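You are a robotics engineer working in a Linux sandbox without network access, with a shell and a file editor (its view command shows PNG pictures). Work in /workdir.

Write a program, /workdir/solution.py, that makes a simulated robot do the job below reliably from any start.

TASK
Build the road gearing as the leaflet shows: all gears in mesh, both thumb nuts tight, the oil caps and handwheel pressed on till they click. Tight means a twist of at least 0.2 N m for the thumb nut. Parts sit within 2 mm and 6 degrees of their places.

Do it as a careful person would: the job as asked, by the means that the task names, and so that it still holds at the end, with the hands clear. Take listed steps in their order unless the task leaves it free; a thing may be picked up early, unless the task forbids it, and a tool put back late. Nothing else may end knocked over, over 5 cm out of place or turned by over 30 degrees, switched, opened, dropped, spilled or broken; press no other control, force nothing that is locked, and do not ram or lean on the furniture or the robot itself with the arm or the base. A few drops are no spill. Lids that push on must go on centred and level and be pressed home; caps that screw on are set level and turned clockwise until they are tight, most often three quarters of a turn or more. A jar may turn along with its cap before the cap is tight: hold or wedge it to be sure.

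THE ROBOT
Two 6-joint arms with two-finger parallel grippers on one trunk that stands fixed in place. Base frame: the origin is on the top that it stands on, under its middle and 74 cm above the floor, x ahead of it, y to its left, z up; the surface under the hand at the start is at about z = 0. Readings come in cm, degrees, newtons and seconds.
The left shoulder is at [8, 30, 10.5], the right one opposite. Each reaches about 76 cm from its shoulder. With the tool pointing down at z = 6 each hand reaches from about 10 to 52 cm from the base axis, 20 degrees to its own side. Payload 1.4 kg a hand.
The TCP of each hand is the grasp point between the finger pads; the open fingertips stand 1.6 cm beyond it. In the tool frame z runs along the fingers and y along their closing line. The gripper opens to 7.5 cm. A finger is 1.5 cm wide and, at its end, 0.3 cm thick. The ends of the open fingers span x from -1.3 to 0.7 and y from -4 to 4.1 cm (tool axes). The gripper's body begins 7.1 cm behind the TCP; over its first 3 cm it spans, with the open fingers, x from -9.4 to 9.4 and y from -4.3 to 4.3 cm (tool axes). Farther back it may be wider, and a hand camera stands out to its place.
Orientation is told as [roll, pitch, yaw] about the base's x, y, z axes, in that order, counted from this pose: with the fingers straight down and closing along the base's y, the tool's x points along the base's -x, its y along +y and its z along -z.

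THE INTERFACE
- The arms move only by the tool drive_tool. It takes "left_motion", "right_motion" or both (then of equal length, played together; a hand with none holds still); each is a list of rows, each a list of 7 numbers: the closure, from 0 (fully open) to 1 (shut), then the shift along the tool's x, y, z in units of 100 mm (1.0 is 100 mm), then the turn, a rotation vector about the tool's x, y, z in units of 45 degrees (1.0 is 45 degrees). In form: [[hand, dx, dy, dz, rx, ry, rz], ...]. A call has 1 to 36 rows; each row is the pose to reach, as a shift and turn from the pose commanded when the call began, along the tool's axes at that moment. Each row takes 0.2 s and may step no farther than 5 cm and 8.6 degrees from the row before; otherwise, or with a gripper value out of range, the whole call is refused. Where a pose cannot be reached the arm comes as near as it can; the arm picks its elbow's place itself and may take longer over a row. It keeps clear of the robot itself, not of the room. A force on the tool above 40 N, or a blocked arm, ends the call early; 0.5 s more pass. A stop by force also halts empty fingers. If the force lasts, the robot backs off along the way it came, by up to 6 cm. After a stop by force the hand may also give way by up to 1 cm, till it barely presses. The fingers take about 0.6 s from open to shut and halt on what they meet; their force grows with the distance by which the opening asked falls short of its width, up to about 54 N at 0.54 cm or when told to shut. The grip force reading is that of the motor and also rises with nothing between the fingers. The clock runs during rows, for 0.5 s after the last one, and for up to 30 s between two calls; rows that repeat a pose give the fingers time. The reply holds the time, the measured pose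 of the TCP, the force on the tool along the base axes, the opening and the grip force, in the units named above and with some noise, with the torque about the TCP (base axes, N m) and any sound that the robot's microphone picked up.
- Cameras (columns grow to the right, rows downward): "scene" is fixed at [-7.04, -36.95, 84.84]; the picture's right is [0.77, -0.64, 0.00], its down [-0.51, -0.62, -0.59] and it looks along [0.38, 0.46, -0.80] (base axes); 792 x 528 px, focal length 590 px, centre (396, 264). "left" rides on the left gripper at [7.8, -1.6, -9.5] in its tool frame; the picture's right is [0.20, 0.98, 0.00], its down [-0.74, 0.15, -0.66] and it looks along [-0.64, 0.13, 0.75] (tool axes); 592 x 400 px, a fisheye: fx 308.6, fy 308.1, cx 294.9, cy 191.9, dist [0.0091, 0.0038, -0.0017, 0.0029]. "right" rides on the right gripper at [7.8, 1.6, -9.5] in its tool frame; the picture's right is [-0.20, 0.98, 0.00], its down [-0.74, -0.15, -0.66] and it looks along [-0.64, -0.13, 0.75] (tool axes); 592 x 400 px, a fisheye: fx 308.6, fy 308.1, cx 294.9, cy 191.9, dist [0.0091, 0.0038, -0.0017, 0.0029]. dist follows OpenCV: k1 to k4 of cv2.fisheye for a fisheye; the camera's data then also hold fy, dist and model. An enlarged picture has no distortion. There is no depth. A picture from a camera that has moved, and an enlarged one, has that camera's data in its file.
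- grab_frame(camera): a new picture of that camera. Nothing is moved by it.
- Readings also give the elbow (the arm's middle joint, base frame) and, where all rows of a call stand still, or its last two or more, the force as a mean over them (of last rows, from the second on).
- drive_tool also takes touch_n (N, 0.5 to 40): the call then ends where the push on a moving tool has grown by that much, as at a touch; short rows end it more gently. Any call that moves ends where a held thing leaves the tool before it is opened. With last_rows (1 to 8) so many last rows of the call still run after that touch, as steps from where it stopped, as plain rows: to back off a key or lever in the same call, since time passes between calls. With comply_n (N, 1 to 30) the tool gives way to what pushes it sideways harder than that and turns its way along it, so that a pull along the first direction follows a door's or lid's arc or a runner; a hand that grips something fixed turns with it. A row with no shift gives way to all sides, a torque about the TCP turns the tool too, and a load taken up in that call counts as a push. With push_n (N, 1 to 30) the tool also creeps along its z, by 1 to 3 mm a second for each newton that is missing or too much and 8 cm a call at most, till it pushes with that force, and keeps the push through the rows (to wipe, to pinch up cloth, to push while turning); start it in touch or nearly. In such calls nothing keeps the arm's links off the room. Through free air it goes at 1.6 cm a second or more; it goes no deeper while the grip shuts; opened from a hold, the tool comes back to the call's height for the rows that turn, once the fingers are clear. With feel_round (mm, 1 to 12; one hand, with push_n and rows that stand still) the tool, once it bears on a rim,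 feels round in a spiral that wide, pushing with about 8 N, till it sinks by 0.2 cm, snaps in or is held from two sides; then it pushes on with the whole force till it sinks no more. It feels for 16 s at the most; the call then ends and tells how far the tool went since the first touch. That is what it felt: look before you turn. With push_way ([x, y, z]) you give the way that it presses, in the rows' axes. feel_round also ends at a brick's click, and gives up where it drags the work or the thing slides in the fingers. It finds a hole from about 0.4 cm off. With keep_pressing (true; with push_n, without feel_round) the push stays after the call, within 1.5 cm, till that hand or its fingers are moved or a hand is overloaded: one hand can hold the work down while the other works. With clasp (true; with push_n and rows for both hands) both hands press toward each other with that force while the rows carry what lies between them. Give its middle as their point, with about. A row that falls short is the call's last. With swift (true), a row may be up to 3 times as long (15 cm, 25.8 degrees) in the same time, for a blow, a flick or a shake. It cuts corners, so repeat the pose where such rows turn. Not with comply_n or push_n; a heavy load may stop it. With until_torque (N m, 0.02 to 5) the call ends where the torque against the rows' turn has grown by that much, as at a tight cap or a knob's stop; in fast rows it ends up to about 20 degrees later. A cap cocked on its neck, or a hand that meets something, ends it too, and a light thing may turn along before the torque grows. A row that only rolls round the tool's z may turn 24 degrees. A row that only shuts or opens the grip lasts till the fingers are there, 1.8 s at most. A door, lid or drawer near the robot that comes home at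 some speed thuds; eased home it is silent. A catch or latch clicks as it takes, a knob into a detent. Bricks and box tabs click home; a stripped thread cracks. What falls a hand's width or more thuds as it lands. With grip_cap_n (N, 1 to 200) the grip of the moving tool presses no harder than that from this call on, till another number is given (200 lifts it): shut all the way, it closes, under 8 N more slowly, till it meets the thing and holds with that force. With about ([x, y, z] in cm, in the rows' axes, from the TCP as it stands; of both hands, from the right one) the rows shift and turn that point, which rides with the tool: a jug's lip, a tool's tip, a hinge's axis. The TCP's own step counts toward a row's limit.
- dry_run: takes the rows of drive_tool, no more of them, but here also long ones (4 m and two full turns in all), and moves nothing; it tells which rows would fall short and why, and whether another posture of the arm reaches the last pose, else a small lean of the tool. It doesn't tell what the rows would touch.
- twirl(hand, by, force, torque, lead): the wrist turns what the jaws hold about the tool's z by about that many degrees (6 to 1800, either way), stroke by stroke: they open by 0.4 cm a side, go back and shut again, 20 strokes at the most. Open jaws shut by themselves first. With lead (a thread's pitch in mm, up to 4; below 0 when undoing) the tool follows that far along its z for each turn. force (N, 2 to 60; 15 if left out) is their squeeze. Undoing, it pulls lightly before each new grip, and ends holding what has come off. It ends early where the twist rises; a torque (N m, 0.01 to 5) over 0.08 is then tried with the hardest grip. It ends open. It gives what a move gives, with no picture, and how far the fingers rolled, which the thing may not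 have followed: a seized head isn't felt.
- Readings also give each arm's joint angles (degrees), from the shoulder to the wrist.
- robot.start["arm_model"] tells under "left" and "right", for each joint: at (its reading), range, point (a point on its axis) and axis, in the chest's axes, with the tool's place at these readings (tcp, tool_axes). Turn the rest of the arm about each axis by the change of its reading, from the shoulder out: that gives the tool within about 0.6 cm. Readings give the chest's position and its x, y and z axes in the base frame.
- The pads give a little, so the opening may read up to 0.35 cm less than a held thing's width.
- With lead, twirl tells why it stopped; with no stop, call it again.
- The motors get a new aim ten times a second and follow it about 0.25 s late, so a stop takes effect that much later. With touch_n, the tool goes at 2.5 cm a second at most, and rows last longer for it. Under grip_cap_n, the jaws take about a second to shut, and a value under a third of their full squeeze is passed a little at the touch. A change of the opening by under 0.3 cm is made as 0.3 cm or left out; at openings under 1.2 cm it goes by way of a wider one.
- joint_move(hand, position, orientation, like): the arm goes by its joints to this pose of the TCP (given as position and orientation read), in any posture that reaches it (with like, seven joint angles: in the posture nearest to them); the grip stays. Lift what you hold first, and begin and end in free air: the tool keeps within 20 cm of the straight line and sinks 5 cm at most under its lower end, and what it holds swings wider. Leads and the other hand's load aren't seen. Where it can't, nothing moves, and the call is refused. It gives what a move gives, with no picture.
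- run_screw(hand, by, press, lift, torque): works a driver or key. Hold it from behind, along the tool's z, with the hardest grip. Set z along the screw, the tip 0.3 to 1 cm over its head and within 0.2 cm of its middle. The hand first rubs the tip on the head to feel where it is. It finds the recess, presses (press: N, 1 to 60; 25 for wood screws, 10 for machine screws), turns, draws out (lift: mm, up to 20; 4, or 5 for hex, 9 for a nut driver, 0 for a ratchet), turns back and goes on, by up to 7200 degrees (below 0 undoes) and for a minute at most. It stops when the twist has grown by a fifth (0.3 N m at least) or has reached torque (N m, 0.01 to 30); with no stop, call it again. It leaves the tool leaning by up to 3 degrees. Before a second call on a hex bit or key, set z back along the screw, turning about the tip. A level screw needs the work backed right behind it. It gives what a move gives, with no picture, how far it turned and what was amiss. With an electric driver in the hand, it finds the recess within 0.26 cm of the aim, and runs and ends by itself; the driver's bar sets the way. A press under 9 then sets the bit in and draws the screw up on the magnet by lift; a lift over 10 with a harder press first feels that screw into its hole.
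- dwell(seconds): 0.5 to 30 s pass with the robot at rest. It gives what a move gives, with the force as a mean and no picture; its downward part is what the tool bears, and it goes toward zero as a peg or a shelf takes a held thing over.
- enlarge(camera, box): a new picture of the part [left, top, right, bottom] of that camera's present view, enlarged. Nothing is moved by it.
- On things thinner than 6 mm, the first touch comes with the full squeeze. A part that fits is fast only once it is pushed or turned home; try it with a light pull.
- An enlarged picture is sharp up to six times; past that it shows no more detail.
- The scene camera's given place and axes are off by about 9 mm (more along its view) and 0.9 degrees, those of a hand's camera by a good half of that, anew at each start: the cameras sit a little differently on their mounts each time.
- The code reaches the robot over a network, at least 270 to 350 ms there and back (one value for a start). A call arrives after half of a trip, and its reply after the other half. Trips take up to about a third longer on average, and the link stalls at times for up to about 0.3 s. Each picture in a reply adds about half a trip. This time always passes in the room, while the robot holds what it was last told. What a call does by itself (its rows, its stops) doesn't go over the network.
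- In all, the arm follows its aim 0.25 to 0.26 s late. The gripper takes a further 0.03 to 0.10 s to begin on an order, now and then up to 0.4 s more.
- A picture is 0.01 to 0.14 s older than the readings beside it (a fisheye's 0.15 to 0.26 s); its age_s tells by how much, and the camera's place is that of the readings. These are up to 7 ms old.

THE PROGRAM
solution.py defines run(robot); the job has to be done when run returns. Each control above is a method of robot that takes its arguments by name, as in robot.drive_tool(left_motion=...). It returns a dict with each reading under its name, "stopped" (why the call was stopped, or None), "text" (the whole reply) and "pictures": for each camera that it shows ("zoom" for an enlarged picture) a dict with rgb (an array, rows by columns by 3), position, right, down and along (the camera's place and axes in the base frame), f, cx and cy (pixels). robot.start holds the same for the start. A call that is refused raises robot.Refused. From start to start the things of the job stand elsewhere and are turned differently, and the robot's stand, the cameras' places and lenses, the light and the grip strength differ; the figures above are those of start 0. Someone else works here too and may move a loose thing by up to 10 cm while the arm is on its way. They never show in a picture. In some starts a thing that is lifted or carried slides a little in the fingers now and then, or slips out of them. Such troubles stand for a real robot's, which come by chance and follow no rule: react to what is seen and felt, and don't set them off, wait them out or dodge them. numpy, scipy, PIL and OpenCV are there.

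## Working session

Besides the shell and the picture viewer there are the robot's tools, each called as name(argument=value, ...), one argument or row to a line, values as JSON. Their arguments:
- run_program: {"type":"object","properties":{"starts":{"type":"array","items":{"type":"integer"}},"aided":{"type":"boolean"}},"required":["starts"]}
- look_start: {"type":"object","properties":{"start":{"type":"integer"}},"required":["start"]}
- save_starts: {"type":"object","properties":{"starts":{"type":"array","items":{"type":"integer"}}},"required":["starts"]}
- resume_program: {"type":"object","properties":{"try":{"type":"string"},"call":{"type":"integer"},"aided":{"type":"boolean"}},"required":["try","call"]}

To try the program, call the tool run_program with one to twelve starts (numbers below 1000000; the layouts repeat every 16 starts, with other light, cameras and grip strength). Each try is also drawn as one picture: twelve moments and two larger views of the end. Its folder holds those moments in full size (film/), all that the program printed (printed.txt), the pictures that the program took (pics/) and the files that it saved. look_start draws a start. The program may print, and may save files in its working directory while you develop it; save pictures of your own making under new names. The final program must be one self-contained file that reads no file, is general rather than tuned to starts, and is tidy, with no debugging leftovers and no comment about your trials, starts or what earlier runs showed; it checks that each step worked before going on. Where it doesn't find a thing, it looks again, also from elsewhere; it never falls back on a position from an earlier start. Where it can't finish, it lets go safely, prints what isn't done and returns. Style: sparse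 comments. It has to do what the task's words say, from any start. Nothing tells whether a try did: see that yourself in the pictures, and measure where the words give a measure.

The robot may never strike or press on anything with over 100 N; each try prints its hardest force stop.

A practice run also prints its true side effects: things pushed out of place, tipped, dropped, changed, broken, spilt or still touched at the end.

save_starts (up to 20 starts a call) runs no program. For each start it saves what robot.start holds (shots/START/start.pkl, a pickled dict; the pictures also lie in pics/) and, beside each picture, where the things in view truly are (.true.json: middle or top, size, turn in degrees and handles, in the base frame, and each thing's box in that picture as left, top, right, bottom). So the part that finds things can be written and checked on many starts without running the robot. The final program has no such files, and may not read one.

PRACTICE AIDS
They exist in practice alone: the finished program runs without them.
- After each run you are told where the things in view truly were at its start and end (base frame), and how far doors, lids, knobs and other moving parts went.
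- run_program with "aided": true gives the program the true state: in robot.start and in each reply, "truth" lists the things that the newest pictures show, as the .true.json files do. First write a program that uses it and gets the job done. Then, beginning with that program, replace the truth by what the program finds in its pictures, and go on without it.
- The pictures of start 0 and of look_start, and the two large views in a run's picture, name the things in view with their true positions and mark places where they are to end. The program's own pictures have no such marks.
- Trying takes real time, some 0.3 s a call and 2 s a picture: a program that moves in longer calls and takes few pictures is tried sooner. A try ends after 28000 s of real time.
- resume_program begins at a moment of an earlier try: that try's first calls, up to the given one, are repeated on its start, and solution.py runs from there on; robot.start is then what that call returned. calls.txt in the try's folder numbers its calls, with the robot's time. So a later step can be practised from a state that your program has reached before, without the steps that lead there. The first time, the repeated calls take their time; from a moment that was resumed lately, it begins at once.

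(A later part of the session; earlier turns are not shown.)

```bash
cd /workdir && cat src/58_bench.py
```

```text
# ---------------------------------------------------------------- what lies on the bench

BED_MARKS = Solid([drum(1.19, 2.6, 3.6, 0, y) for y in BUSH_Y] + [drum(0.4, 2.6, STUD_TOP, 0, y) for y in STUD_Y]
                  + [drum(0.6, 2.6, 3.0, x, y) for x, y, _ in BOLTS])
BED = Solid([slab([0, 0, 0.95], [5.4, 15.8, 0.95]), slab([0, 0, 1.3], [*PLATE[:2], 1.3])]) + BED_MARKS
TABLE = Solid([slab([0, 0, -10], [200, 200, 10])])
REST = Solid([slab([0, 0, 0.15], [0.75, 10, 0.15])] + [slab([0, y, 0.6], [2, 0.7, 0.6]) for y in (-10.2, 10.2)])
LEAN = pose(spin(EY, 35 * DEG))
LEAFLET = (Solid([slab([0.5, 0, 15], [0.5, 21, 15])]).at(LEAN)
           + Solid([slab([x, 0, (x - 1.5) * 0.7], [1.5, 21, (x - 1.5) * 0.7]) for x in np.arange(4.5, 18, 3)]))


def sheet_at(z, half):
    return Solid([slab([0, 0, z], [*half[:2], 0])])


def find_bed(view, middle, half, turns):
    """The bed's pose, roughly, where a view puts it."""
    chart = Chart(view, [*middle[:2], PLATE[2]], half, 0.5)
    area, T = chart.scan([(sheet_at(PLATE[2], PLATE), 2 * ramp(redness(chart.rgb), 0.2, 0.1) - 1)], turns)
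    return T if area > 40 else None


def lies(kind, T):
    return kind is BRIDGE or abs(T[2, 2]) < 0.9


def is_long(kind, T):
    """Whether a lying part is long enough to rest on other things with one end."""
    return kind.extent > 3 and lies(kind, T)


def long_axes(kind, T):
    """Level axes with x along a lying part."""
    return spin(EZ, heading(T[:3, 1 if kind is BRIDGE else 2])) if lies(kind, T) else np.eye(3)


def reversed_pose(kind, T):
    return turned(T, apply(T, kind.middle), EZ, np.pi)


def touch_down(kind, T, way, solid):
    """Slides a part along a rising way, and tips a long one, to the lowest pose in which it rests on the solid."""
    steps, solid, best = np.arange(-3, 4, 0.05)[:, None] * way / way[2], solid.widened(-0.35), (np.inf, T)
    for drop in np.arange(-1.0, 1.01, 0.2) if is_long(kind, T) else [0.0]:
        S = turned(T, apply(T, kind.middle), long_axes(kind, T)[:, 1], drop / kind.extent)
        clear = solid.distance(apply(S, kind.skin) + steps[:, None], 0.5).min(1) > -0.02
        if clear.any():
            best = min(best, (steps[clear.argmax(), 2] + 0.1 * abs(drop), shifted(S, steps[clear.argmax()])), key=lambda b: b[0])
    return best[1]


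@functools.cache
def postures(kind):
    """Sets of poses, round the origin, in which a part may come to rest."""
    if kind is BRIDGE:
        return [yaws(3) @ pose(p=[0, -kind.middle[1], 0.6])]
    sets = [np.eye(4)[None]]
    for tilt in (101.7, 70) if kind is PINION else () if kind in (DOUBLE, FINAL, WHEEL, NUT) else (90,):
        T = pose(spin(EY, tilt * DEG)) @ pose(p=-kind.middle)
        T = shifted(T, -apply(T, kind.skin)[:, 2].min() * EZ)
        sets.append(yaws(10 if kind.height > 4 else 20, 180 if kind.two_ended else 360) @ T)
    return sets


class Bench:
    """What is known of the table: the furniture, the parts, and where it was seen to be bare."""

    def __init__(self, robot):
        self.robot, self.arms = robot, [Arm(robot, 'left'), Arm(robot, 'right')]
        self.parts, self.furniture, self.marks = [], BED, BED_MARKS
        self.decks = [(PLATE[2], sheet_at(PLATE[2], PLATE))]
        self.scene = self.block = self.rest = self.cells = self.bare = None
        self.fence, self.last_seen, self.refuted = Solid([]), {}, []

    def things(self, *without):
        carried = [a.load for a in self.arms]
        return sum((p.kind.solid.at(p.T) for p in self.parts if p not in without and p not in carried), Solid([]))

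    def ground(self, *without):
        return TABLE + self.furniture + self.things(*without)

    def solid(self, *without):
        return self.ground(*without) + self.fence

    def robot_solid(self):
        return sum((arm_solid(a) + stand_solid(a) for a in self.arms), Solid([]))

    def blocker(self, view, part=None):
        """The function that tells which world points would hide a part from a view."""
        solid, arm = self.ground(part), view.arm
        if arm is None:
            return lambda X: solid.distance(X, 0.05) < -0.05
        tool = view.T @ inv(arm.mount())
        if arm.load not in (None, part):
            solid += arm.load.kind.solid.at(tool @ arm.hold)
        return lambda X: (solid.distance(X, 0.05) < -0.05) | in_fingers(apply(inv(tool), X), arm.gap, 0.05)

    def missing(self):
        """The kinds of which too few are known. One of two look-alikes stands in for the other."""
        spare = {kind: sum(p.kind is kind for p in self.parts) - n for kind, n in KIT.items()}
        return [kind for kind, n in spare.items() if n < 0 and n + max(spare.get(RIVAL.get(kind), 0), 0) < 0]

    def was_refuted(self, kind, T):
        return any(p.kind is kind and lies(kind, p.T) == lies(kind, T) and norm(p.centre - apply(T, kind.middle)) < 1.5 for p in self.refuted)

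    def in_range(self, P):
        x, y, _ = np.moveaxis(apply(inv(self.arms[0].station), P), -1, 0)
        return (x > -1) & (x < 62) & (np.abs(y) < 53)

    def scene_view(self, X=None, margin=0.0):
        """The scene camera's picture, or an enlarged one of the points X."""
        if X is None:
            view = View(self.robot.grab_frame(camera='scene')['pictures']['scene'])
        else:
            uv, size = self.scene.project(X), np.array([self.scene.w, self.scene.h])
            pad = margin * self.scene.scale(np.mean(X, 0))
            box = [*np.clip(uv.min(0) - pad, 0, size - 30), *np.clip(uv.max(0) + pad, 30, size)]
            view = View(self.robot.enlarge(camera='scene', box=[int(b) for b in box])['pictures']['zoom'])
        if self.scene is not None:
            view.T = self.scene.T
            view.hidden = view.cover(self.robot_solid(), 0.8 * view.scale(0 * EZ))
        return view

    def find_station(self):
        """Finds the bed, and by it where the robot and the scene camera stand in the world. False if too little of it shows."""
        self.scene = self.scene_view()
        self.scene.T, self.scene.hidden[:] = self.scene.read, 0
        rough = find_bed(self.scene, [30, 0], 45, yaws(5))
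        if rough is None:
            return False
        view, fits = self.scene_view(apply(rough, grid([-6, 6], [-17, 17], [PLATE[2]]))), []
        view.hidden[:] = 0
        for turn in yaws(180, 360):
            view.T = inv(rough @ turn) @ self.scene.read
            J = np.stack([untwist(inv(view.T) @ twist(1e-4 * d) @ view.T) / 1e-4 for d in np.diag([1, 1, 0, 0, 0, 3 * DEG])], 1)
            fits.append(sight_bed(view, np.diag([1, 1, 1.5, DEG, DEG, DEG]) ** 2 + J @ J.T, [30, 20, 16, 12, 9, 7, 4, 2.5, 2], rough=16))
        fit = max(fits, key=lambda f: f.count)
        log('station', [f.support for f in fits])
        # Taken the wrong way round, the bed matches all but its bushes.
        if fit.support < 0.74:
            return False
        self.scene.T = fit.T
        bed = self.scene.read @ inv(self.scene.T)
        for arm in self.arms:
            arm.station = inv(pose(spin(EZ, heading(bed[:3, 0])), bed[:3, 3] * [1, 1, 0]))
        return True

    def chart(self, view, middle=(0, 0, 0), half=64, step=0.25):
        """A chart of what a view shows beside the known things."""
        chart = Chart(view, middle, half, step)
        covered = chart.stamp(self.furniture, 0.35)
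        chart.seen &= ~chart.stamp(self.things() + self.marks, 0.25) & self.in_range(chart.P)
        chart.sort_colours(~covered)
        chart.open = chart.seen & ~covered
        chart.shows['red'] *= ~chart.stamp(BED, 0.6)
        chart.shows['yellow'] *= np.where(covered, chart.shows['gold'], 1)
        return chart

    def find_leaflet(self):
        view, ahead = self.scene_view(), heading(self.arms[0].station[:3, 0]) / DEG
        chart = self.chart(view, apply(self.arms[0].station, [45, 0, 0]), 45, 0.4)
        paper = chart.shows['grey'] - chart.shows['bare']
        area, T = chart.scan([(Solid([slab([0, 0, 1], [0, 21, 1])]).at(LEAN), paper), (Solid([slab([-0.8, 0, 0], [0.8, 21, 0])]), -paper)],
                             yaws(2, ahead + 31, ahead - 30))
        if area > 45:
            self.furniture, self.marks = self.furniture + LEAFLET.at(T), self.marks + LEAFLET.at(T)

    def find_block(self, view, enlarged):
        """Finds the block with the axles and pillars, if most of it shows."""
        chart = self.chart(view, 2 * EZ, 64, 0.4)
        area, T = chart.scan([(sheet_at(2, BLOCK.half), (chart.shows['wood'] - 0.5 * chart.shows['bare']) * chart.open)], yaws(4))
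        if area < 40:
            return
        close = enlarged(apply(T, grid([-12.5, 12.5], [-6, 6], [0, 7])), 2.5)
        if close is None:
            return
        fit = max((locate(close, BLOCK, T @ turn, [2, 2, 0, 0, 0, 0.08], [1.5, 1.5, 0.01, 0.001, 0.001, 0.1], self.blocker(close), effort=1500)
                   for turn in yaws(180, 360)), key=lambda f: f.score)
        shown = close.shows(close.project(apply(fit.T, grid(np.linspace(-12, 12, 13), np.linspace(-6, 6, 7), [2])))).mean()
        log('block', area, fit.T[:2, 3], heading(fit.T[:3, 0]) / DEG, fit.score, 'shown', shown)
        note('block', close, None, fit)
        if fit.score > 0.3 or AXLE not in self.last_seen:
            self.last_seen[AXLE] = T[:3, 3]
        if shown > 0.75 and fit.score > 0.3:
            self.block = fit.T
            self.furniture, self.marks = self.furniture + BLOCK.solid.at(fit.T), self.marks + BLOCK.marks.at(fit.T)
            self.decks.append((2.0, sheet_at(2, BLOCK.half).at(fit.T)))
            self.parts += [Part(kind, pose(p=p)) for kind, feet in ((AXLE, BLOCK.axles), (PILLAR, BLOCK.pillars)) for p in apply(fit.T, feet)]

    def find_rest(self, view, enlarged):
        """Finds the bridge and, near it, the wooden rest on which it comes."""
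        self.find_parts(view, enlarged, [BRIDGE])
        for bridge in (p for p in self.parts if p.kind is BRIDGE):
            chart = self.chart(enlarged(bridge.centre[None], 22) or view, bridge.centre * [1, 1, 0], 22, 0.15)
            area, T = chart.scan([(REST, (chart.shows['wood'] - chart.shows['bare']) * chart.open)], yaws(3))
            self.rest = T if area > 12 else pose(long_axes(BRIDGE, bridge.T) @ spin(EZ, np.pi / 2), bridge.centre * [1, 1, 0])
            self.furniture += REST.at(self.rest)
            bridge.T = touch_down(BRIDGE, bridge.T, view.T[:3, 3] - bridge.centre, self.ground(bridge))
            log('rest', area, T[:2, 3], heading(T[:3, 0]) / DEG)

    def explore(self, view, enlarged):
        """Identifies what a view shows beside the known things, at first only the block; enlarged(points, margin) gives closer pictures."""
        kinds = () if self.block is None else KIT
        if self.block is None:
            self.find_block(view, enlarged)
        elif self.rest is None:
            self.find_rest(view, enlarged)
        self.find_parts(view, enlarged, kinds)

    def find_parts(self, view, enlarged, kinds):
        chart = self.chart(view)
        self.cells, bare = chart.P, swell(chart.open & (chart.shows['bare'] > 0.3), 1) & chart.open
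        self.bare = bare if self.bare is None else self.bare | bare
        odd = chart.seen & (sum(chart.shows[c] for c in {c for kind in kinds for c in kind.colours}) > 0.5)
        count, labels = cv2.connectedComponents(np.uint8(swell(swell(odd, -1), 2)))
        blobs = [chart.P[(labels == k) & odd] for k in range(1, count)]
        for X in sorted((X for X in blobs if 0.8 < len(X) * chart.step ** 2 < 150), key=lambda X: norm(X.mean(0)))[:25]:
            if not set(kinds) & set(self.missing()):
                break
            middle = (X.min(0) + X.max(0)) / 2
            half = max(norm(X - middle).max() + 3, 7)
            close = enlarged(middle[None], half)
            for _ in range(0 if close is None else 4):
                part = self.identify(close, X, middle, half, kinds)
                if part is None:
                    break
                self.parts.append(part)

    def identify(self, view, X, middle, half, kinds):
        """The part that best explains what is still unknown near the table points X, or None."""
        chart = self.chart(view, middle, half, 0.1)
        blob = np.zeros((chart.n, chart.n), bool)
        blob[tuple(np.clip((X - chart.P[0, 0])[:, 1::-1] / chart.step + 0.5, 0, chart.n - 1).astype(int).T)] = True
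        blob, eye = swell(blob, 8) & chart.seen, view.T[:3, 3]
        odd = blob & (sum(chart.shows[c] for c in ('red', 'green', 'yellow', 'grey')) > 0.5)
        level = next((z for z, top in self.decks if (chart.stamp(top) & odd).sum() > 0.85 * odd.sum()), 0.0)
        kinds = [k for k in kinds if k not in (AXLE, PILLAR) or k in self.missing()]
        matches = {k: np.max([chart.shows[c] for c in k.colours], 0) * blob for k in kinds}
        plain, guesses = chart.shows['bare'] * chart.open, []

        def likeness(kind, T):
            """How well the part's outline at T holds its colours in and keeps them out."""
            inner, whole = chart.stamp(kind.matt.at(T)), chart.stamp(kind.solid.at(T), 0.1)
            if not inner.any() or view.shows(view.project(chart.P[inner])).mean() < 0.8:
                return 0.0
            lit = matches[kind] * (1 - chart.shows['yellow'] + chart.shows['gold']).clip(0, 1)
            return float(((matches[kind] - plain)[inner].sum() - 1.5 * lit[swell(whole, 5) & ~whole].sum()) / inner.sum())
        for kind in (k for k in kinds if matches[k].sum() * chart.step ** 2 > 0.7):
            for turns in postures(kind):
                area, T = chart.scan([(kind.matt, matches[kind] - plain)], turns)
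                guesses.append((likeness(kind, T) + 0.1 * np.log(max(area, 0.1)), shifted(T, (eye - T[:3, 3]) * level / eye[2]), kind))
        guesses = sorted((g for g in guesses if g[0] > 0.3 and (view.arm or not self.was_refuted(g[2], g[1]))), key=lambda g: -g[0])[:6]
        best, merit = None, 0.55
        for weight, T, kind in (g for g in guesses if g[0] > guesses[0][0] - 0.4):
            fit = self.fit_loose(view, kind, T, (0.4, 0.1), self.blocker(view), True)
            worth = fit.score + 0.5 * likeness(kind, fit.T) - 0.12 * (kind is not PINION and lies(kind, T) != (kind in (CAP, BRIDGE)))
            log('    guess', kind.name, 'lies' if lies(kind, T) else '', weight, fit.score, worth)
            note('guess', view, kind, fit)
            if fit.score > 0.28 and worth > merit and self.things().distance(apply(fit.T, kind.middle)) > 0:
                best, merit = Part(kind, fit.T), worth
        if best and (is_long(best.kind, best.T) or self.furniture.distance(apply(best.T, best.kind.skin)).min() < -0.6):
            best.T = touch_down(best.kind, best.T, eye - best.centre, self.ground())
        log('  found', best and best.kind.name, best.centre if best else middle, merit)
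        note('identify', chart, best, guesses)
        return best

    def fit_loose(self, view, kind, T, reach, blocked, unsure=False):
        """Fits a loose part within reach (level, plumb) of T; if its posture is unsure, also reversed and leaning."""
        level, plumb = reach
        starts, span, doubt = [T], [level, level, 0, 0, 0, 0], [level, level, plumb, 0.01, 0.01, 0.001]
        axes, centre = long_axes(kind, T), apply(T, kind.middle)
        if kind is BRIDGE:
            span[5], doubt[2:] = 0.05, [0.5, 0.25, 0.04, 0.1]
            starts += [turned(T, centre, axes[:, 0], roll) for roll in (-0.4, 0.4) if unsure]
        elif lies(kind, T):
            span[5], doubt[5] = 0.2, 0.2
            if is_long(kind, T):
                span[4], doubt[2], doubt[4] = 0.2 * unsure, 0.3, 0.15
        if unsure and lies(kind, T) and not kind.two_ended:
            starts += [reversed_pose(kind, S) for S in starts]
        return max((locate(view, kind, S, span, doubt, blocked, axes) for S in starts), key=lambda f: f.score)
```

```bash
cd /workdir && cat src/59_stray.py && cat exp/e1.py && cat src/57_chart.py
```

```text
# ---------------------------------------------------------------- parts in any posture

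def all_postures(kind, n=220):
    """Poses round the origin with the part's axis pointing every way."""
    k = np.arange(n // 2 + 1 if kind.two_ended else n + 1)
    return pose(spin(EZ, 2.4 * k) @ spin(EY, np.arccos(1 - 2 * k / n))) @ pose(p=-kind.middle)


def overturned(kind, T):
    """The part's pose with its other end up and its widest stretch in the same place."""
    _, low, high = max(kind.drums)
    return T @ pose(spin(EX, np.pi), (low + high) * EZ)


def distinct(kind, scored, apart, angle, n):
    """The best n of some (score, pose) pairs that differ in place or posture."""
    kept = []
    for score, T in sorted(scored, key=lambda s: -s[0]):
        if len(kept) < n and all(norm(apply(T - S, kind.middle)) > apart or angle_between(T[:3, 2], S[:3, 2]) > angle for _, S in kept):
            kept.append((score, T))
    return kept


class Clue:
    """What one view tells of where a part of some kind is."""

    def __init__(self, bench, view, kind, target, reach):
        self.view, self.kind, self.blocked = view, kind, bench.blocker(view)
        self.chart = chart = bench.chart(view, target, reach + kind.extent + 3, 0.1)
        colour = np.max([chart.shows[c] * (0.4 if c == 'bright' else 1) for c in kind.colours], 0)
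        alike = sum((p.kind.solid.at(p.T) for p in bench.parts if set(p.kind.colours) & set(kind.colours)), bench.marks)
        colour = np.where(chart.stamp(alike, 0.2), 0.5 * colour, colour)
        self.colour = np.float32(np.where(view.shows(view.project(chart.P)), colour, 0.3))
        self.usual = {k: np.mean([len(outline_of(k, view)(T).X) for T in shifted(all_postures(kind, 8), target)]) + 1 for k in (kind, kind.blurred)}

    def colour_at(self, X, blur=0.0):
        return self.view.sample(self.chart.behind(X), cv2.GaussianBlur(self.colour, (0, 0), blur / self.chart.step) if blur else self.colour)

    def merits(self, kind, poses, blur, blocked=None):
        """For each of some similar poses: the edges that it explains, and how much more of the part's colour lies inside it than round it."""
        T = poses[len(poses) // 2]
        c = outline_of(kind, self.view, blocked)(T)
        if len(c.X) < 8:
            return np.zeros(len(poses))
        some = np.argsort(scatter(len(c.X))[:, 0])[:60 if len(poses) > 1 else None]
        X, D = c.X[some], c.D[some]
        edges = edge_scores(self.view, poses, Contour(X, D), blur * self.view.scale(T[:3, 3]))
        ray = unit(X - apply(inv(T), self.view.T[:3, 3]))
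        beside = X + np.array([-1, 1])[:, None, None] * max(1.5 * blur, 0.2) * unit(np.cross(D, ray))
        covered = (kind.solid.distance(beside[:, :, None] + np.linspace(-2, 2, 17)[:, None] * kind.radius * ray[:, None], 0.1) < 0.05).any(2)
        weight = np.where(covered, 1 / max(covered.sum(), 1), -1 / max((~covered).sum(), 1))
        return (edges - 0.15) * (len(c.X) / self.usual[kind]) ** GAMMA + COLOUR * self.colour_at(apply(poses, beside.reshape(-1, 3))) @ weight.ravel()


GAMMA, COLOUR = 0.7, 0.6


def rough_poses(clues, kind, target, reach, ground):
    """Poses within reach of the target in which a part rests on the ground and matches all clues, the best first."""
    step = float(np.clip(kind.extent / 8, 0.22, 0.36))
    across, up = np.arange(-reach - kind.extent - 1, reach + kind.extent + 1, step), np.arange(-5, 18, step)
    P = grid(target[0] + across, target[1] + across, up)
    gap, strides = ground.distance(P, kind.extent + 1), [len(across) * len(up), len(up), 1]
    centres = np.flatnonzero((gap < kind.extent + 0.4) & (P[:, 2] > 0.2) & (P[:, 2] < 13) & (np.abs(P - target)[:, :2].max(1) < reach))
    colour = sum(clue.colour_at(P[centres], 0.5 * kind.radius) for clue in clues)
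    centres, found = centres[np.argsort(9 * (gap[centres] < -0.7) - colour)[:4000]], []
    for T in all_postures(kind):
        least = gap[centres[:, None] + np.round(apply(T, kind.skin[1:]) / step).astype(int) @ strides].min(1)
        poses = shifted(T, P[centres[(least > -0.5) & (least < 0.6)][:400]])
        if len(poses) > 1:
            merits = sum(clue.merits(kind.blurred, poses, 0.8 * step) for clue in clues)
            found += [(merits[k], poses[k]) for k in np.argsort(-merits)[:2]]
    return distinct(kind, found, 0.8, 25 * DEG, 24)


def misfit(kind, poses, ground):
    """How far a part sinks into the ground or floats over it, beyond what is in doubt."""
    return np.maximum(np.abs(ground.distance(apply(poses, kind.skin[1:]), 2.0).min(-1) - 0.1) - 0.45, 0)


def polished(clues, kind, T, ground):
    """The pose near T that matches all clues best, with its merit."""
    for size in (0.45, 0.3, 0.2, 0.13):
        d = scatter(201)[:, :6] * size * np.array([1, 1, 1, 1 / kind.extent, 1 / kind.extent, 0])
        poses = T @ pose(p=kind.middle) @ twist(d) @ pose(p=-kind.middle)
        blur = max(0.5 * size, 0.2 * bool(kind.wheels))
        merits = np.mean([clue.merits(kind.blurred, poses, blur, clue.blocked) for clue in clues], 0) - misfit(kind, poses, ground)
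        T = poses[merits.argmax()]
    return merits.max(), T


def fit_all(clues, kind, T, ground):
    """Fits a part to all views in turn, as each may be a little off in where it was taken from. Gives the merit and the pose."""
    doubt, merits = np.array([0.3, 0.3, 0.3, 0.15, 0.15, 0.15]), []
    for clue in clues * 2:
        T = locate(clue.view, kind, T, [0.25, 0.25, 0.2, 0, 0, 0], doubt, clue.blocked, effort=300).T
        doubt = np.maximum(0.7 * doubt, [0.15, 0.15, 0.1, 0.05, 0.05, 0.05])
        merits.append(clue.merits(kind, T[None], 0.04, clue.blocked)[0])
    return np.mean(merits[len(clues):]) - misfit(kind, T, ground), T
import sys
from dc import *
C=cases(); J={}
def job_of(c):
    if c['run'] not in J: J[c['run']]=state(c['run'],0)
    return J[c['run']]
def prep(c):
    job=job_of(c); vs=[dview(job,d) for d in c['close']]; job.parts=job.parts[:-1]
    return job,vs
def one(i,kind=None):
    c=C[i]; job,vs=prep(c); kind=kind or c['kind']; true=apply(c['T'],c['kind'].middle); t0=time.time()
    target=true*[1,1,0]+[1.5,-1,2]; clues=[Clue(job,v,kind,target,5) for v in vs]; G=job.ground()
    R=rough_poses(clues,kind,target,5,G); t1=time.time()
    Pp=distinct(kind,[polished(clues,kind,T,G) for _,T in R],.5,20*DEG,5)
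    Pp+=[polished(clues,kind,overturned(kind,T),G) for _,T in Pp[:2] if not kind.two_ended]; t2=time.time()
    F=[(*fit_all(clues,kind,T,G),m) for m,T in Pp]; t3=time.time()
    def ok(T):
        tilt=np.degrees(np.arccos(T[2,2].clip(-1,1))); e=abs(tilt-c['t']['tilt'])
        return norm(apply(T,kind.middle)-true), min(e,abs(180-tilt-c['t']['tilt'])) if kind.two_ended else e
    def good(T): return ok(T)[0]<.85 and ok(T)[1]<20
    def rank(L): return next((k for k,x in enumerate(L) if good(x[1])),-1)
    F.sort(key=lambda f:-f[0]-.5*f[2])
    if not F: print(i,'nothing'); return
    d,e=ok(F[0][1]); wrong=[f for f in F if not good(f[1])]; right=[f for f in F if good(f[1])]
    print(i,kind.name[:6],c['t']['tilt'],'ranks',rank(R),rank(Pp),rank(F),'err %.2f %.0f'%(d,e),'right %.2f %.2f'%(right[0][0],right[0][2]) if right else '','wrong %.2f %.2f'%(wrong[0][0],wrong[0][2]) if wrong else '','t %.0f'%(t3-t0),'<<<<' if rank(F) else '<' if wrong and wrong[0][0]>right[0][0]-.06 or right[0][0]<.7 else '',flush=True)
    return vs,F
if __name__=='__main__':
    ids=[int(a) for a in sys.argv[1:] if a.isdigit()] or range(len(C))
    if 'even' in sys.argv: ids=ids[::2]
    if 'odd' in sys.argv: ids=ids[1::2]
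    for i in ids:
        if C[i]['close'] and C[i]['kind'] is not BRIDGE:
            r=one(i)
            if r: pickle.dump(r[1],open(f'/tmp/e1_{i}.pkl','wb'))
# ---------------------------------------------------------------- charts of the table

def ramp(x, level, width):
    return np.clip((x - level) / width + 0.5, 0, 1)


def swell(mask, cells):
    size = 2 * int(round(abs(cells))) + 1
    shape = cv2.getStructuringElement(cv2.MORPH_ELLIPSE, (size, size))
    return (cv2.dilate if cells > 0 else cv2.erode)(np.uint8(mask), shape) > 0


class Chart:
    """A picture laid out on the level plane through middle."""

    def __init__(self, view, middle, half, step):
        marks = np.arange(-int(half / step), int(half / step) + 1) * step
        self.view, self.middle, self.step, self.n = view, np.array(middle, float), step, len(marks)
        self.P = self.middle + np.stack([*np.meshgrid(marks, marks), np.zeros((self.n, self.n))], -1)
        uv, blur = view.project(self.P), 0.35 * step * view.scale(self.middle)
        self.seen = view.shows(uv) & (apply(inv(view.T), self.P)[..., 2] > 1)
        self.rgb = view.sample(uv, cv2.GaussianBlur(view.img, (0, 0), max(blur, 0.4)))
        self.shows = {}

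    def sort_colours(self, plain):
        """Tells the materials by their colour against the table's, which most of the plain cells show."""
        c = np.log(self.rgb + 10) @ np.float32([[1 / 3, 1, 0], [1 / 3, -1, 1], [1 / 3, 0, -1]])
        plain = plain & self.seen if (plain & self.seen).sum() > 50 else np.ones_like(plain)
        base = usual = np.median(c[plain], 0)
        for width in (0.25, 0.15):
            weight = np.float32(plain & (norm((c - base) * [0.5, 1.5, 1.5]) < width))[..., None]
            small = cv2.resize(np.dstack([c * weight, weight]), None, fx=0.25, fy=0.25, interpolation=cv2.INTER_AREA)
            sums = cv2.resize(cv2.GaussianBlur(small, (0, 0), 1.5 / self.step), (self.n, self.n))
            base = (sums[..., :3] + 0.01 * usual) / (sums[..., 3:] + 0.01)
        light, a, b = np.moveaxis(c - base, -1, 0)
        red, green = ramp(a - 0.6 * b, 0.28, 0.1), ramp(-a, 0.25, 0.06) * ramp(-b, -0.25, 0.1)
        self.shows = dict(red=red, green=green, yellow=ramp(b, 0.15, 0.08) * (1 - red), bright=ramp(light, 0.7, 0.15) * (1 - green),
                          gold=ramp(b + 0.25 * light, 0.3, 0.08) * ramp(light, -0.2, 0.2),
                          grey=ramp(-0.8 * a - 0.6 * b, 0.11, 0.05) * (1 - green),
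                          wood=ramp(light, 0.15, 0.08) * ramp(-np.hypot(a, b), -0.13, 0.05),
                          bare=ramp(-np.hypot(a, b), -0.1, 0.05) * ramp(-np.abs(light + 0.05), -0.25, 0.15))

    def behind(self, X):
        """The columns and rows of the cells that are in line with the points X."""
        eye = self.view.T[:3, 3]
        X = eye + (X - eye) * (self.middle[2] - eye[2]) / np.minimum(X[..., 2:] - eye[2], -2.0)
        return (X - self.P[0, 0])[..., :2] / self.step

    def stamp(self, solid, grow=0.0):
        """The cells that a solid hides."""
        mask = np.zeros((self.n, self.n), np.uint8)
        for X in solid.corners():
            cv2.fillConvexPoly(mask, cv2.convexHull(np.clip(4 * self.behind(X), -3e4, 3e4).round().astype(np.int32)), 1, shift=2)
        return swell(mask, grow / self.step)

    def scan(self, layers, turns):
        """Slides layers of (solid, evidence) over the chart in each of the turns. Gives the best area of evidence and its pose."""
        best = -np.inf, None
        for T in shifted(turns, self.middle * [1, 1, 0]):
            total = sum(cv2.filter2D(np.float32(evidence * self.seen), -1, np.float32(self.stamp(solid.at(T))), borderType=cv2.BORDER_CONSTANT)
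                        for solid, evidence in layers) * self.step ** 2
            if total.max() > best[0]:
                best = total.max(), shifted(T, self.P.reshape(-1, 3)[total.argmax()] - self.middle)
        return best


def yaws(step, last=180, first=0):
    return pose(spin(EZ, np.arange(first, last, step) * DEG))
```

```bash
cd /workdir && cat src/70_job.py
```

```text
# ---------------------------------------------------------------- the job

THREAD_START, THREAD_LEAD, TIGHT = 9.3, 0.125, 0.3
FINGERTIP = np.array([0.03, 0.0, TIP])


def leaflet_seats():
    """The seats in the leaflet's order."""
    return ([Seat(PINION, BUSH_Y[0], 2.06, 3.6)] + [Seat(AXLE, y, 2.0, 3.6) for y in BUSH_Y[1:]]
            + [Seat(SHORT, BUSH_Y[2], 3.6, 8.5), Seat(TALL, BUSH_Y[3], 3.6, 8.5)]
            + [Seat(kind, y, z, 8.5) for kind, y, z in zip((DOUBLE, DOUBLE, FINAL), BUSH_Y[1:], (3.6, 4.6, 5.6))]
            + [Seat(PILLAR, y, 2.6, STUD_TOP) for y in STUD_Y] + [Seat(BRIDGE, 0.0, 7.8, 10.15)]
            + [Seat(NUT, y, THREAD_START, STUD_TOP) for y in STUD_Y]
            + [Seat(WHEEL, BUSH_Y[0], 9.3, 10.2)] + [Seat(CAP, y, 8.73, 9.28) for y in BUSH_Y[1:]])


def about_seat(seat, G, turn, z):
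    """Tool poses for the grasp G on a seat's part, turned and at the height z."""
    return pose(spin(EZ, turn), np.multiply.outer(z, EZ) + seat.y * EY) @ G


class Job(Hands):
    """Builds the gearing seat by seat."""

    def __init__(self, robot):
        super().__init__(robot)
        self.seats, self.tooth = leaflet_seats(), 0.0

    def loose(self, kind):
        return [p for p in self.parts if p.kind is kind and not p.seat]

    def laden(self):
        return next((arm for arm in self.arms if arm.load), None)

    def complete(self, seat):
        troubles = 0
        for _ in range(40):
            try:
                if self.laden():
                    self.put_away(self.laden())
                elif seat.part is None:
                    self.advance(seat)
                elif seat.kind is NUT:
                    self.screw(seat)
                elif seat.kind in (WHEEL, CAP):
                    self.press(seat)
                else:
                    seat.done = True
            except (Trouble, ValueError, self.robot.Refused) as why:
                log('TROUBLE', why, '' if isinstance(why, Trouble) else traceback.format_exc())
                troubles += 3 if seat.kind in self.missing() and 'found' in str(why) else 1
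                self.recover(seat)
                if troubles >= 12:
                    raise Trouble(str(why)) from why
            if seat.done:
                for arm in self.arms:
                    arm.shunned, arm.caution = [], CAUTION
                return
        raise Trouble(f'the {seat.kind.name} could not be brought to its place')

    def advance(self, seat):
        """Makes one move toward filling a seat."""
        kind, parts = seat.kind, self.loose(seat.kind)
        unsure = [p for p in parts if lies(kind, p.T) and not p.sure]
        if not parts and kind not in self.missing():
            for double in self.loose(RIVAL[kind]):
                if not self.loose(kind):
                    double.sure = False
                    self.inspect(double)
        elif not parts:
            self.search(kind)
            if kind in self.missing():
                raise Trouble(f'the {kind.name} is not to be found')
        elif unsure:
            self.inspect(unsure[0])
        else:
            plan = self.plan(parts, seat)
            if plan is None:
                self.forget(parts[0])
                raise Trouble(f'there is no way to take the {kind.name}')
            log('MOUNT' if plan.seat else 'RELAY', plan.part.kind.name, seat.y, plan.arm.name, 'cost', plan.cost, 'from', plan.part.centre, 'to', plan.goal[:3, 3], 'slant', np.arccos(-np.array([plan.pick[2, 2], plan.place[2, 2]]).clip(-1, 1)) / DEG, 't', self.robot.t)
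            if not self.fetch(plan):
                return
            if plan.seat:
                self.insert(plan)
            else:
                self.set_down(plan.arm, plan.goal, plan.place)

    def insert(self, plan):
        """Puts the load into its seat."""
        arm, part, seat, like = plan.arm, plan.part, plan.seat, plan.place
        kind, up = seat.kind, seat.entry - seat.z
        points = [[0, y, 0] for y in STUD_Y] if kind is BRIDGE else [[0, 0, 0]]
        mate = (12 * (-np.pi / 2 - self.tooth) - np.pi) / 28 + np.pi / 2 if kind in (DOUBLE, FINAL) else None
        if kind is NUT:
            G = inv(seat.T) @ like
            start, end = self.stroke(arm, seat, G, (0.0, up + 1.5))
            like = about_seat(seat, G, start, seat.z)
        self.go(arm, arm.inverse(shifted(like, (up + 1.5) * EZ)))
        arm.clicked = False
        for attempt in range(10 if slanted(like) else 5):
            self.sight(arm)
            made_out = self.study_hold(arm)
            T = self.aimed(arm, seat.T, like, mate)
            if not made_out or not room(arm, arm.inverse(T)[None], self.solid(), arm.gap)[0] > -0.35:
                raise Trouble(f'the {kind.name} has shifted too far in the fingers')
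            if slanted(like) and attempt > 1:
                T = shifted(T, 0.06 * attempt ** 0.5 * ring(2.4 * attempt))
            if self.line_up(arm, shifted(T, (up + 0.35) * EZ), apply(arm.hold, points)):
                if self.start_thread(arm, seat, T, start - end, attempt) if kind is NUT else self.engage(arm, seat, T, attempt):
                    break
            arm.move(shifted(T, max(up + 0.9, (arm.T - T)[2, 3] + 0.5) * EZ), pace=1.0, learn=0)
        else:
            raise Trouble(f'the {kind.name} does not go on')
        self.let_go(arm, seat.T @ pose(spin(EZ, heading((arm.T @ arm.hold)[:3, 0]))), up + 1.5)
        self.confirm(arm, seat, part)
        seat.done = arm.clicked and kind in (WHEEL, CAP)

    def engage(self, arm, seat, T, attempt):
        """Lowers the load into its seat, wiggling it where it catches. True if it got there."""
        up = seat.entry - seat.z
        within = min(0.67 * up, 0.42)
        if slanted(T):
            off = self.peck(arm, shifted(T, up * EZ))
            if off[2] > -min(0.3 * up, 0.45) or norm(off[:2]) > 0.3 - 0.3 * off[2]:
                return False
            T = shifted(T, off * [1, 1, 0])
        left = self.lower(arm, T, within)
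        for radius in (0.25 + 0.05 * attempt, 0.35 + 0.05 * attempt):
            if within < left < up + 0.5:
                self.wiggle(arm, shifted(T, (left - 0.35) * EZ), radius)
                left = self.lower(arm, T, within)
        if left <= within and up < 2:
            # The hand may also have sunk because the part gave way in the fingers.
            self.study_hold(arm)
            off = (arm.T @ arm.hold - seat.T)[:3, 3]
            return norm(off[:2]) < 0.5 and off[2] < within + 0.35
        return left <= within

    def peck(self, arm, T):
        """Pushes the load plumb down at T, where a slanted hand would else slide off. Gives how far from there it ends."""
        arm.sink(shifted(T, -0.2 * EZ), 0.25, learn=0)
        log('  touch', ((arm.T - T) @ arm.hold)[:3, 3], arm.get('contact_force'))
        arm.lean(arm.read_joints(arm.command), arm.hold[:3, 3], np.minimum(np.arange(1, 9) * 0.45, 2.7))
        log('  peck', ((arm.T - T) @ arm.hold)[:3, 3], arm.get('contact_force'))
        return ((arm.T - T) @ arm.hold)[:3, 3]

    def confirm(self, arm, seat, part):
        """Looks whether a part sits in its seat. One that doesn't counts as loose again."""
        kind, seat.part, part.seat = seat.kind, None, None
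        for again in (False, True):
            if again:
                arm = self.stand_over(part.centre, 24 if kind is BRIDGE else 16, shun=(arm.T @ arm.mount())[:3, 3])
            self.open_wide(arm)
            self.sight(arm)
            view = self.close_view(arm, kind, part.T, 1.5)
            blocked = self.blocker(view, part)
            fit = locate(view, kind, part.T, [0.2, 0.2, 1.0 if again else 0.6, 0, 0, 0], [0.08, 0.08, 0.5, 0.04, 0.04, 0.003], blocked)
            off, tilt = fit.T[:3, 3] - seat.T[:3, 3], angle_between(fit.T[:3, 2], EZ)
            note('placed', view, kind, fit)
            log('  placed', off, 'tilt', tilt / DEG, fit.score)
            if fit.score > kind.likely and norm(off[:2]) < 0.35 and (-0.9 if kind is NUT else -0.4) < off[2] < 0.35 and tilt * max(kind.extent, 4) < 0.45:
                break
        else:
            if fit.score <= kind.likely and kind.extent < 2:
                fit = locate(view, kind, part.T, [0.6, 0.6, 0.8, 0.45, 0.45, 0], [0.4, 0.4, 0.6, 0.3, 0.3, 0.003], blocked, effort=5000)
                note('cocked', view, kind, fit)
            part.T, part.sure = fit.T, False
            if fit.score <= kind.likely:
                self.forget(part)
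            raise Trouble(f'the {kind.name} is not in its place')
        seat.part, part.seat = part, seat
        part.T = seat.T if kind is BRIDGE else seat.T @ pose(spin(EZ, heading(fit.T[:3, 0])), (kind is NUT) * off[2] * EZ)
        if kind in (PINION, DOUBLE):
            self.tooth = heading(fit.T[:3, 0]) + (tooth_phase(view, fit.T, kind, kind.wheels[1], blocked)[0] if kind is DOUBLE else 0)
        return arm, fit.T

    def stroke(self, arm, seat, G, lifts):
        """The turns between which an arm can go farthest round a nut with the grasp G, clockwise."""
        turns = around(72)
        poses = about_seat(seat, G, turns, np.full(72, seat.z - 0.7 * (seat.part is not None)))
        free = reach_costs(arm, poses, self.solid(seat.part), np.full(72, 3.7), lifts) < np.inf
        steady = np.abs(np.diff(arm.inverse(poses), axis=0, append=arm.inverse(poses[:1]))).max(1) < 20 * DEG
        runs = [np.cumprod(np.roll(free & np.roll(free, -1) & steady, -k)).sum() for k in range(72)]
        if not max(runs):
            raise Trouble(f'the {arm.name} hand cannot turn the {seat.kind.name}')
        return turns[np.argmax(runs)] + min(max(runs), 48) * turns[1], turns[np.argmax(runs)]

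    def start_thread(self, arm, seat, T, by, attempt):
        """Sets the nut on its stud and turns it. True if the thread then holds against a light pull."""
        G = inv(seat.T) @ T
        self.lower(arm, T, 0.0, (5,))
        if attempt:
            self.wiggle(arm, shifted(arm.T, -0.3 * EZ), 0.15 + 0.05 * attempt)
        z = (arm.T @ arm.hold)[2, 3]
        arm.trace(about_seat(seat, G, np.linspace(0, -by, 100), np.full(100, min(z, seat.z + 0.1) - 0.3)), pace=2, learn=0, rest=2)
        before = arm.T
        arm.move(shifted(before, 0.8 * EZ), pace=0.4, learn=0, rest=2)
        risen = (arm.T - before)[2, 3]
        log('  thread', z, (before @ arm.hold)[:3, 3] - seat.T[:3, 3], 'risen', risen, arm.get('contact_force'))
        if risen < 0.3:
            arm.move(before, pace=0.4, learn=0)
        else:
            arm.trace(about_seat(seat, G, np.linspace(-by, 0, 100), np.full(100, seat.entry + 0.8)), pace=2)
        return risen < 0.3

    def screw(self, seat):
        """Runs a nut down its stud stroke by stroke, and tightens it."""
        part, grasps, options = seat.part, grasps_of(NUT), []
        for arm, k in itertools.product(self.arms, np.flatnonzero((np.abs(grasps.pitch) <= 24) & (grasps.cost == 0))):
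            with contextlib.suppress(Trouble):
                start, end = self.stroke(arm, seat, grasps.G[k], (0.0, 0.7, 3.5))
                options.append((start - end - abs(grasps.pitch[k]) * 2 * DEG, arm, grasps.G[k], start, end))
        if not options:
            raise Trouble('no hand can turn the thumb nut')
        _, arm, G, start, end = max(options, key=lambda o: o[0])
        log('SCREW', arm.name, (start - end) / DEG, 'slant', np.arccos(min(-G[2, 2], 1)) / DEG, 't', self.robot.t)
        arm.opening = 3.7
        self.go(arm, arm.inverse(about_seat(seat, G, (start + end) / 2, part.T[2, 3] + 2.8)))
        self.sight(arm)
        z, middle, tight = part.T[2, 3], (start + end) / 2, False

        def swing(to, pace=2, sunk=0.0, **options):
            """Turns the tool about the stud. Gives why it stopped, if it did, and the turn that it has then."""
            def turn():
                return middle + wrap(heading((arm.T @ inv(G))[:3, 0]) - middle)
            return arm.trace(about_seat(seat, G, np.linspace(turn(), to, 100), np.full(100, z - sunk)), pace, **options), turn()
        arm.move(about_seat(seat, G, middle, z), pace=1.0, touch_n=8)
        for _ in range(int(12 * 2 * np.pi / (start - end))):
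            swing(start)
            arm.grip(0, 30)
            if abs(arm.gap - NUT.width(1)) > 0.4:
                break
            stopped, turn = swing(end, sunk=0.15, learn=0, until_torque=0.15, rest=2)
            z = max(z - THREAD_LEAD * (start - turn) / (2 * np.pi), 8.6)
            log('  stroke', (start - turn) / DEG, z, (arm.T @ inv(G))[:3, 3] - [0, seat.y, 0], 'F', arm.get('contact_force'), 'M', arm.get('moment'))
            arm.grip(3.7)
            if stopped:
                swing(middle + 15 * DEG)
                tight = self.tighten(arm, about_seat(seat, G, middle + 15 * DEG, z), seat)
            if tight:
                break
        arm.grip(3.7)
        arm.lift(3.0)
        part.T = pose(p=[0, seat.y, z])
        self.confirm(arm, seat, part)
        seat.done = tight and part.T[2, 3] < 8.85

    def tighten(self, arm, T, seat):
        """Twists a nut with the hardest grip from the tool pose T on. True if it takes the torque of a tight one."""
        def swing(a, b, **options):
            arm.trace(turned(T, seat.y * EY, EZ, -np.linspace(a, b, 30) * DEG), 0.3, learn=0, **options)
        arm.grip(0, 200)
        peak = 0.0
        for turn in range(4, 36, 4):
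            swing(turn - 4, turn, rest=3)
            peak = max(peak, arm.get('moment')[2])
            log('  tighten', arm.get('moment'), arm.get('finger_force'))
            if peak > TIGHT + 0.07:
                break
        swing(turn, turn - 2)
        arm.grip(3.7)
        return peak > TIGHT

    def press(self, seat):
        """Pushes a part home with the fingertips, harder and harder till it clicks."""
        part, options = seat.part, []
        A = grid(around(24), np.arange(-12, 13, 6) * DEG, np.array([-8, 0, 8]) * DEG)
        R = spin(EZ, A[:, 0]) @ spin(EY, A[:, 1]) @ spin(EX, A[:, 2]) @ DOWN
        poses = pose(R, apply(seat.T, seat.kind.height * EZ) - R @ FINGERTIP)
        for arm in self.arms:
            cost = reach_costs(arm, poses, self.solid(part), np.full(len(R), 0.5), (0.0, 2.5))
            for k in np.flatnonzero(cost < np.inf):
                q = arm.inverse(poses[k])
                strain = arm.strain(q, FINGERTIP, -30 * EZ)
                if arm.slack(q + strain) > 3 * DEG:
                    options.append((cost[k] + (norm(strain) + norm(A[k, 1:]) ** 2 / (8 * DEG)) / (8 * DEG), arm, poses[k]))
        if not options:
            raise Trouble(f'no hand can press on the {seat.kind.name}')
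        cost, arm, T = min(options, key=lambda o: o[0])
        log('PRESS', seat.kind.name, arm.name, cost, 't', self.robot.t)
        arm.opening = 3.0
        self.go(arm, arm.inverse(shifted(T, 2.5 * EZ)))
        self.sight(arm)
        arm.grip(0.5, 60)
        arm.approach(shifted(T, 0.5 * EZ), FINGERTIP, 0.08)
        arm.sink(shifted(T, -0.2 * EZ), 0.3, learn=0, rest=2)
        q, arm.clicked = arm.read_joints(arm.command), False
        for force in range(4, 37, 4):
            stopped = arm.lean(q, FINGERTIP, [force - 3, force - 2, force - 1, force, force, force])
            off = apply(arm.T, FINGERTIP) - apply(T, FINGERTIP)
            log('  lean', force, off, arm.get('contact_force'), arm.clicked)
            if stopped or arm.clicked or norm(off[:2]) > 0.5:
                break
        if not stopped:
            arm.lean(q, FINGERTIP, np.linspace(force, 0, 8))
        arm.move(shifted(T, 2.5 * EZ), learn=0)
        seat.presses += force == 36
        self.confirm(arm, seat, part)
        seat.done = arm.clicked or seat.presses == 2

    def recover(self, seat):
        """Gets the hands free and clear after a step that went wrong."""
        for arm in self.arms:
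            with contextlib.suppress(Trouble, ValueError, self.robot.Refused):
                part, arm.load = arm.load, None
                if part:
                    arm.grip(0)
                    part.T = arm.T @ arm.hold
                if part and arm.gap > arm.held_gap - 0.5:
                    arm.load = part
                elif arm.opening == 0:
                    arm.grip(arm.gap + 1.2)
                self.rise(arm)
                if arm.load:
                    continue
                if part and part.kind is seat.kind and norm(part.T[:2, 3] - seat.T[:2, 3]) < 1:
                    part.T = seat.T
                    self.confirm(arm, seat, part)
                elif part:
                    self.forget(part)

    def build(self):
        try:
            if self.cells is None:
                self.survey()
            for seat in self.seats:
                if not seat.done:
                    self.complete(seat)
        except (Trouble, ValueError, self.robot.Refused) as why:
            log('FAILED', traceback.format_exc())
            print(f'Stopped, as {why}. Not done:', ', '.join(seat.kind.name for seat in self.seats if not seat.done))
        for arm in self.arms * 3:
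            with contextlib.suppress(Trouble, ValueError, self.robot.Refused):
                if arm.load:
                    self.put_away(arm)
                self.park(arm)


def run(robot):
    Job(robot).build()
```

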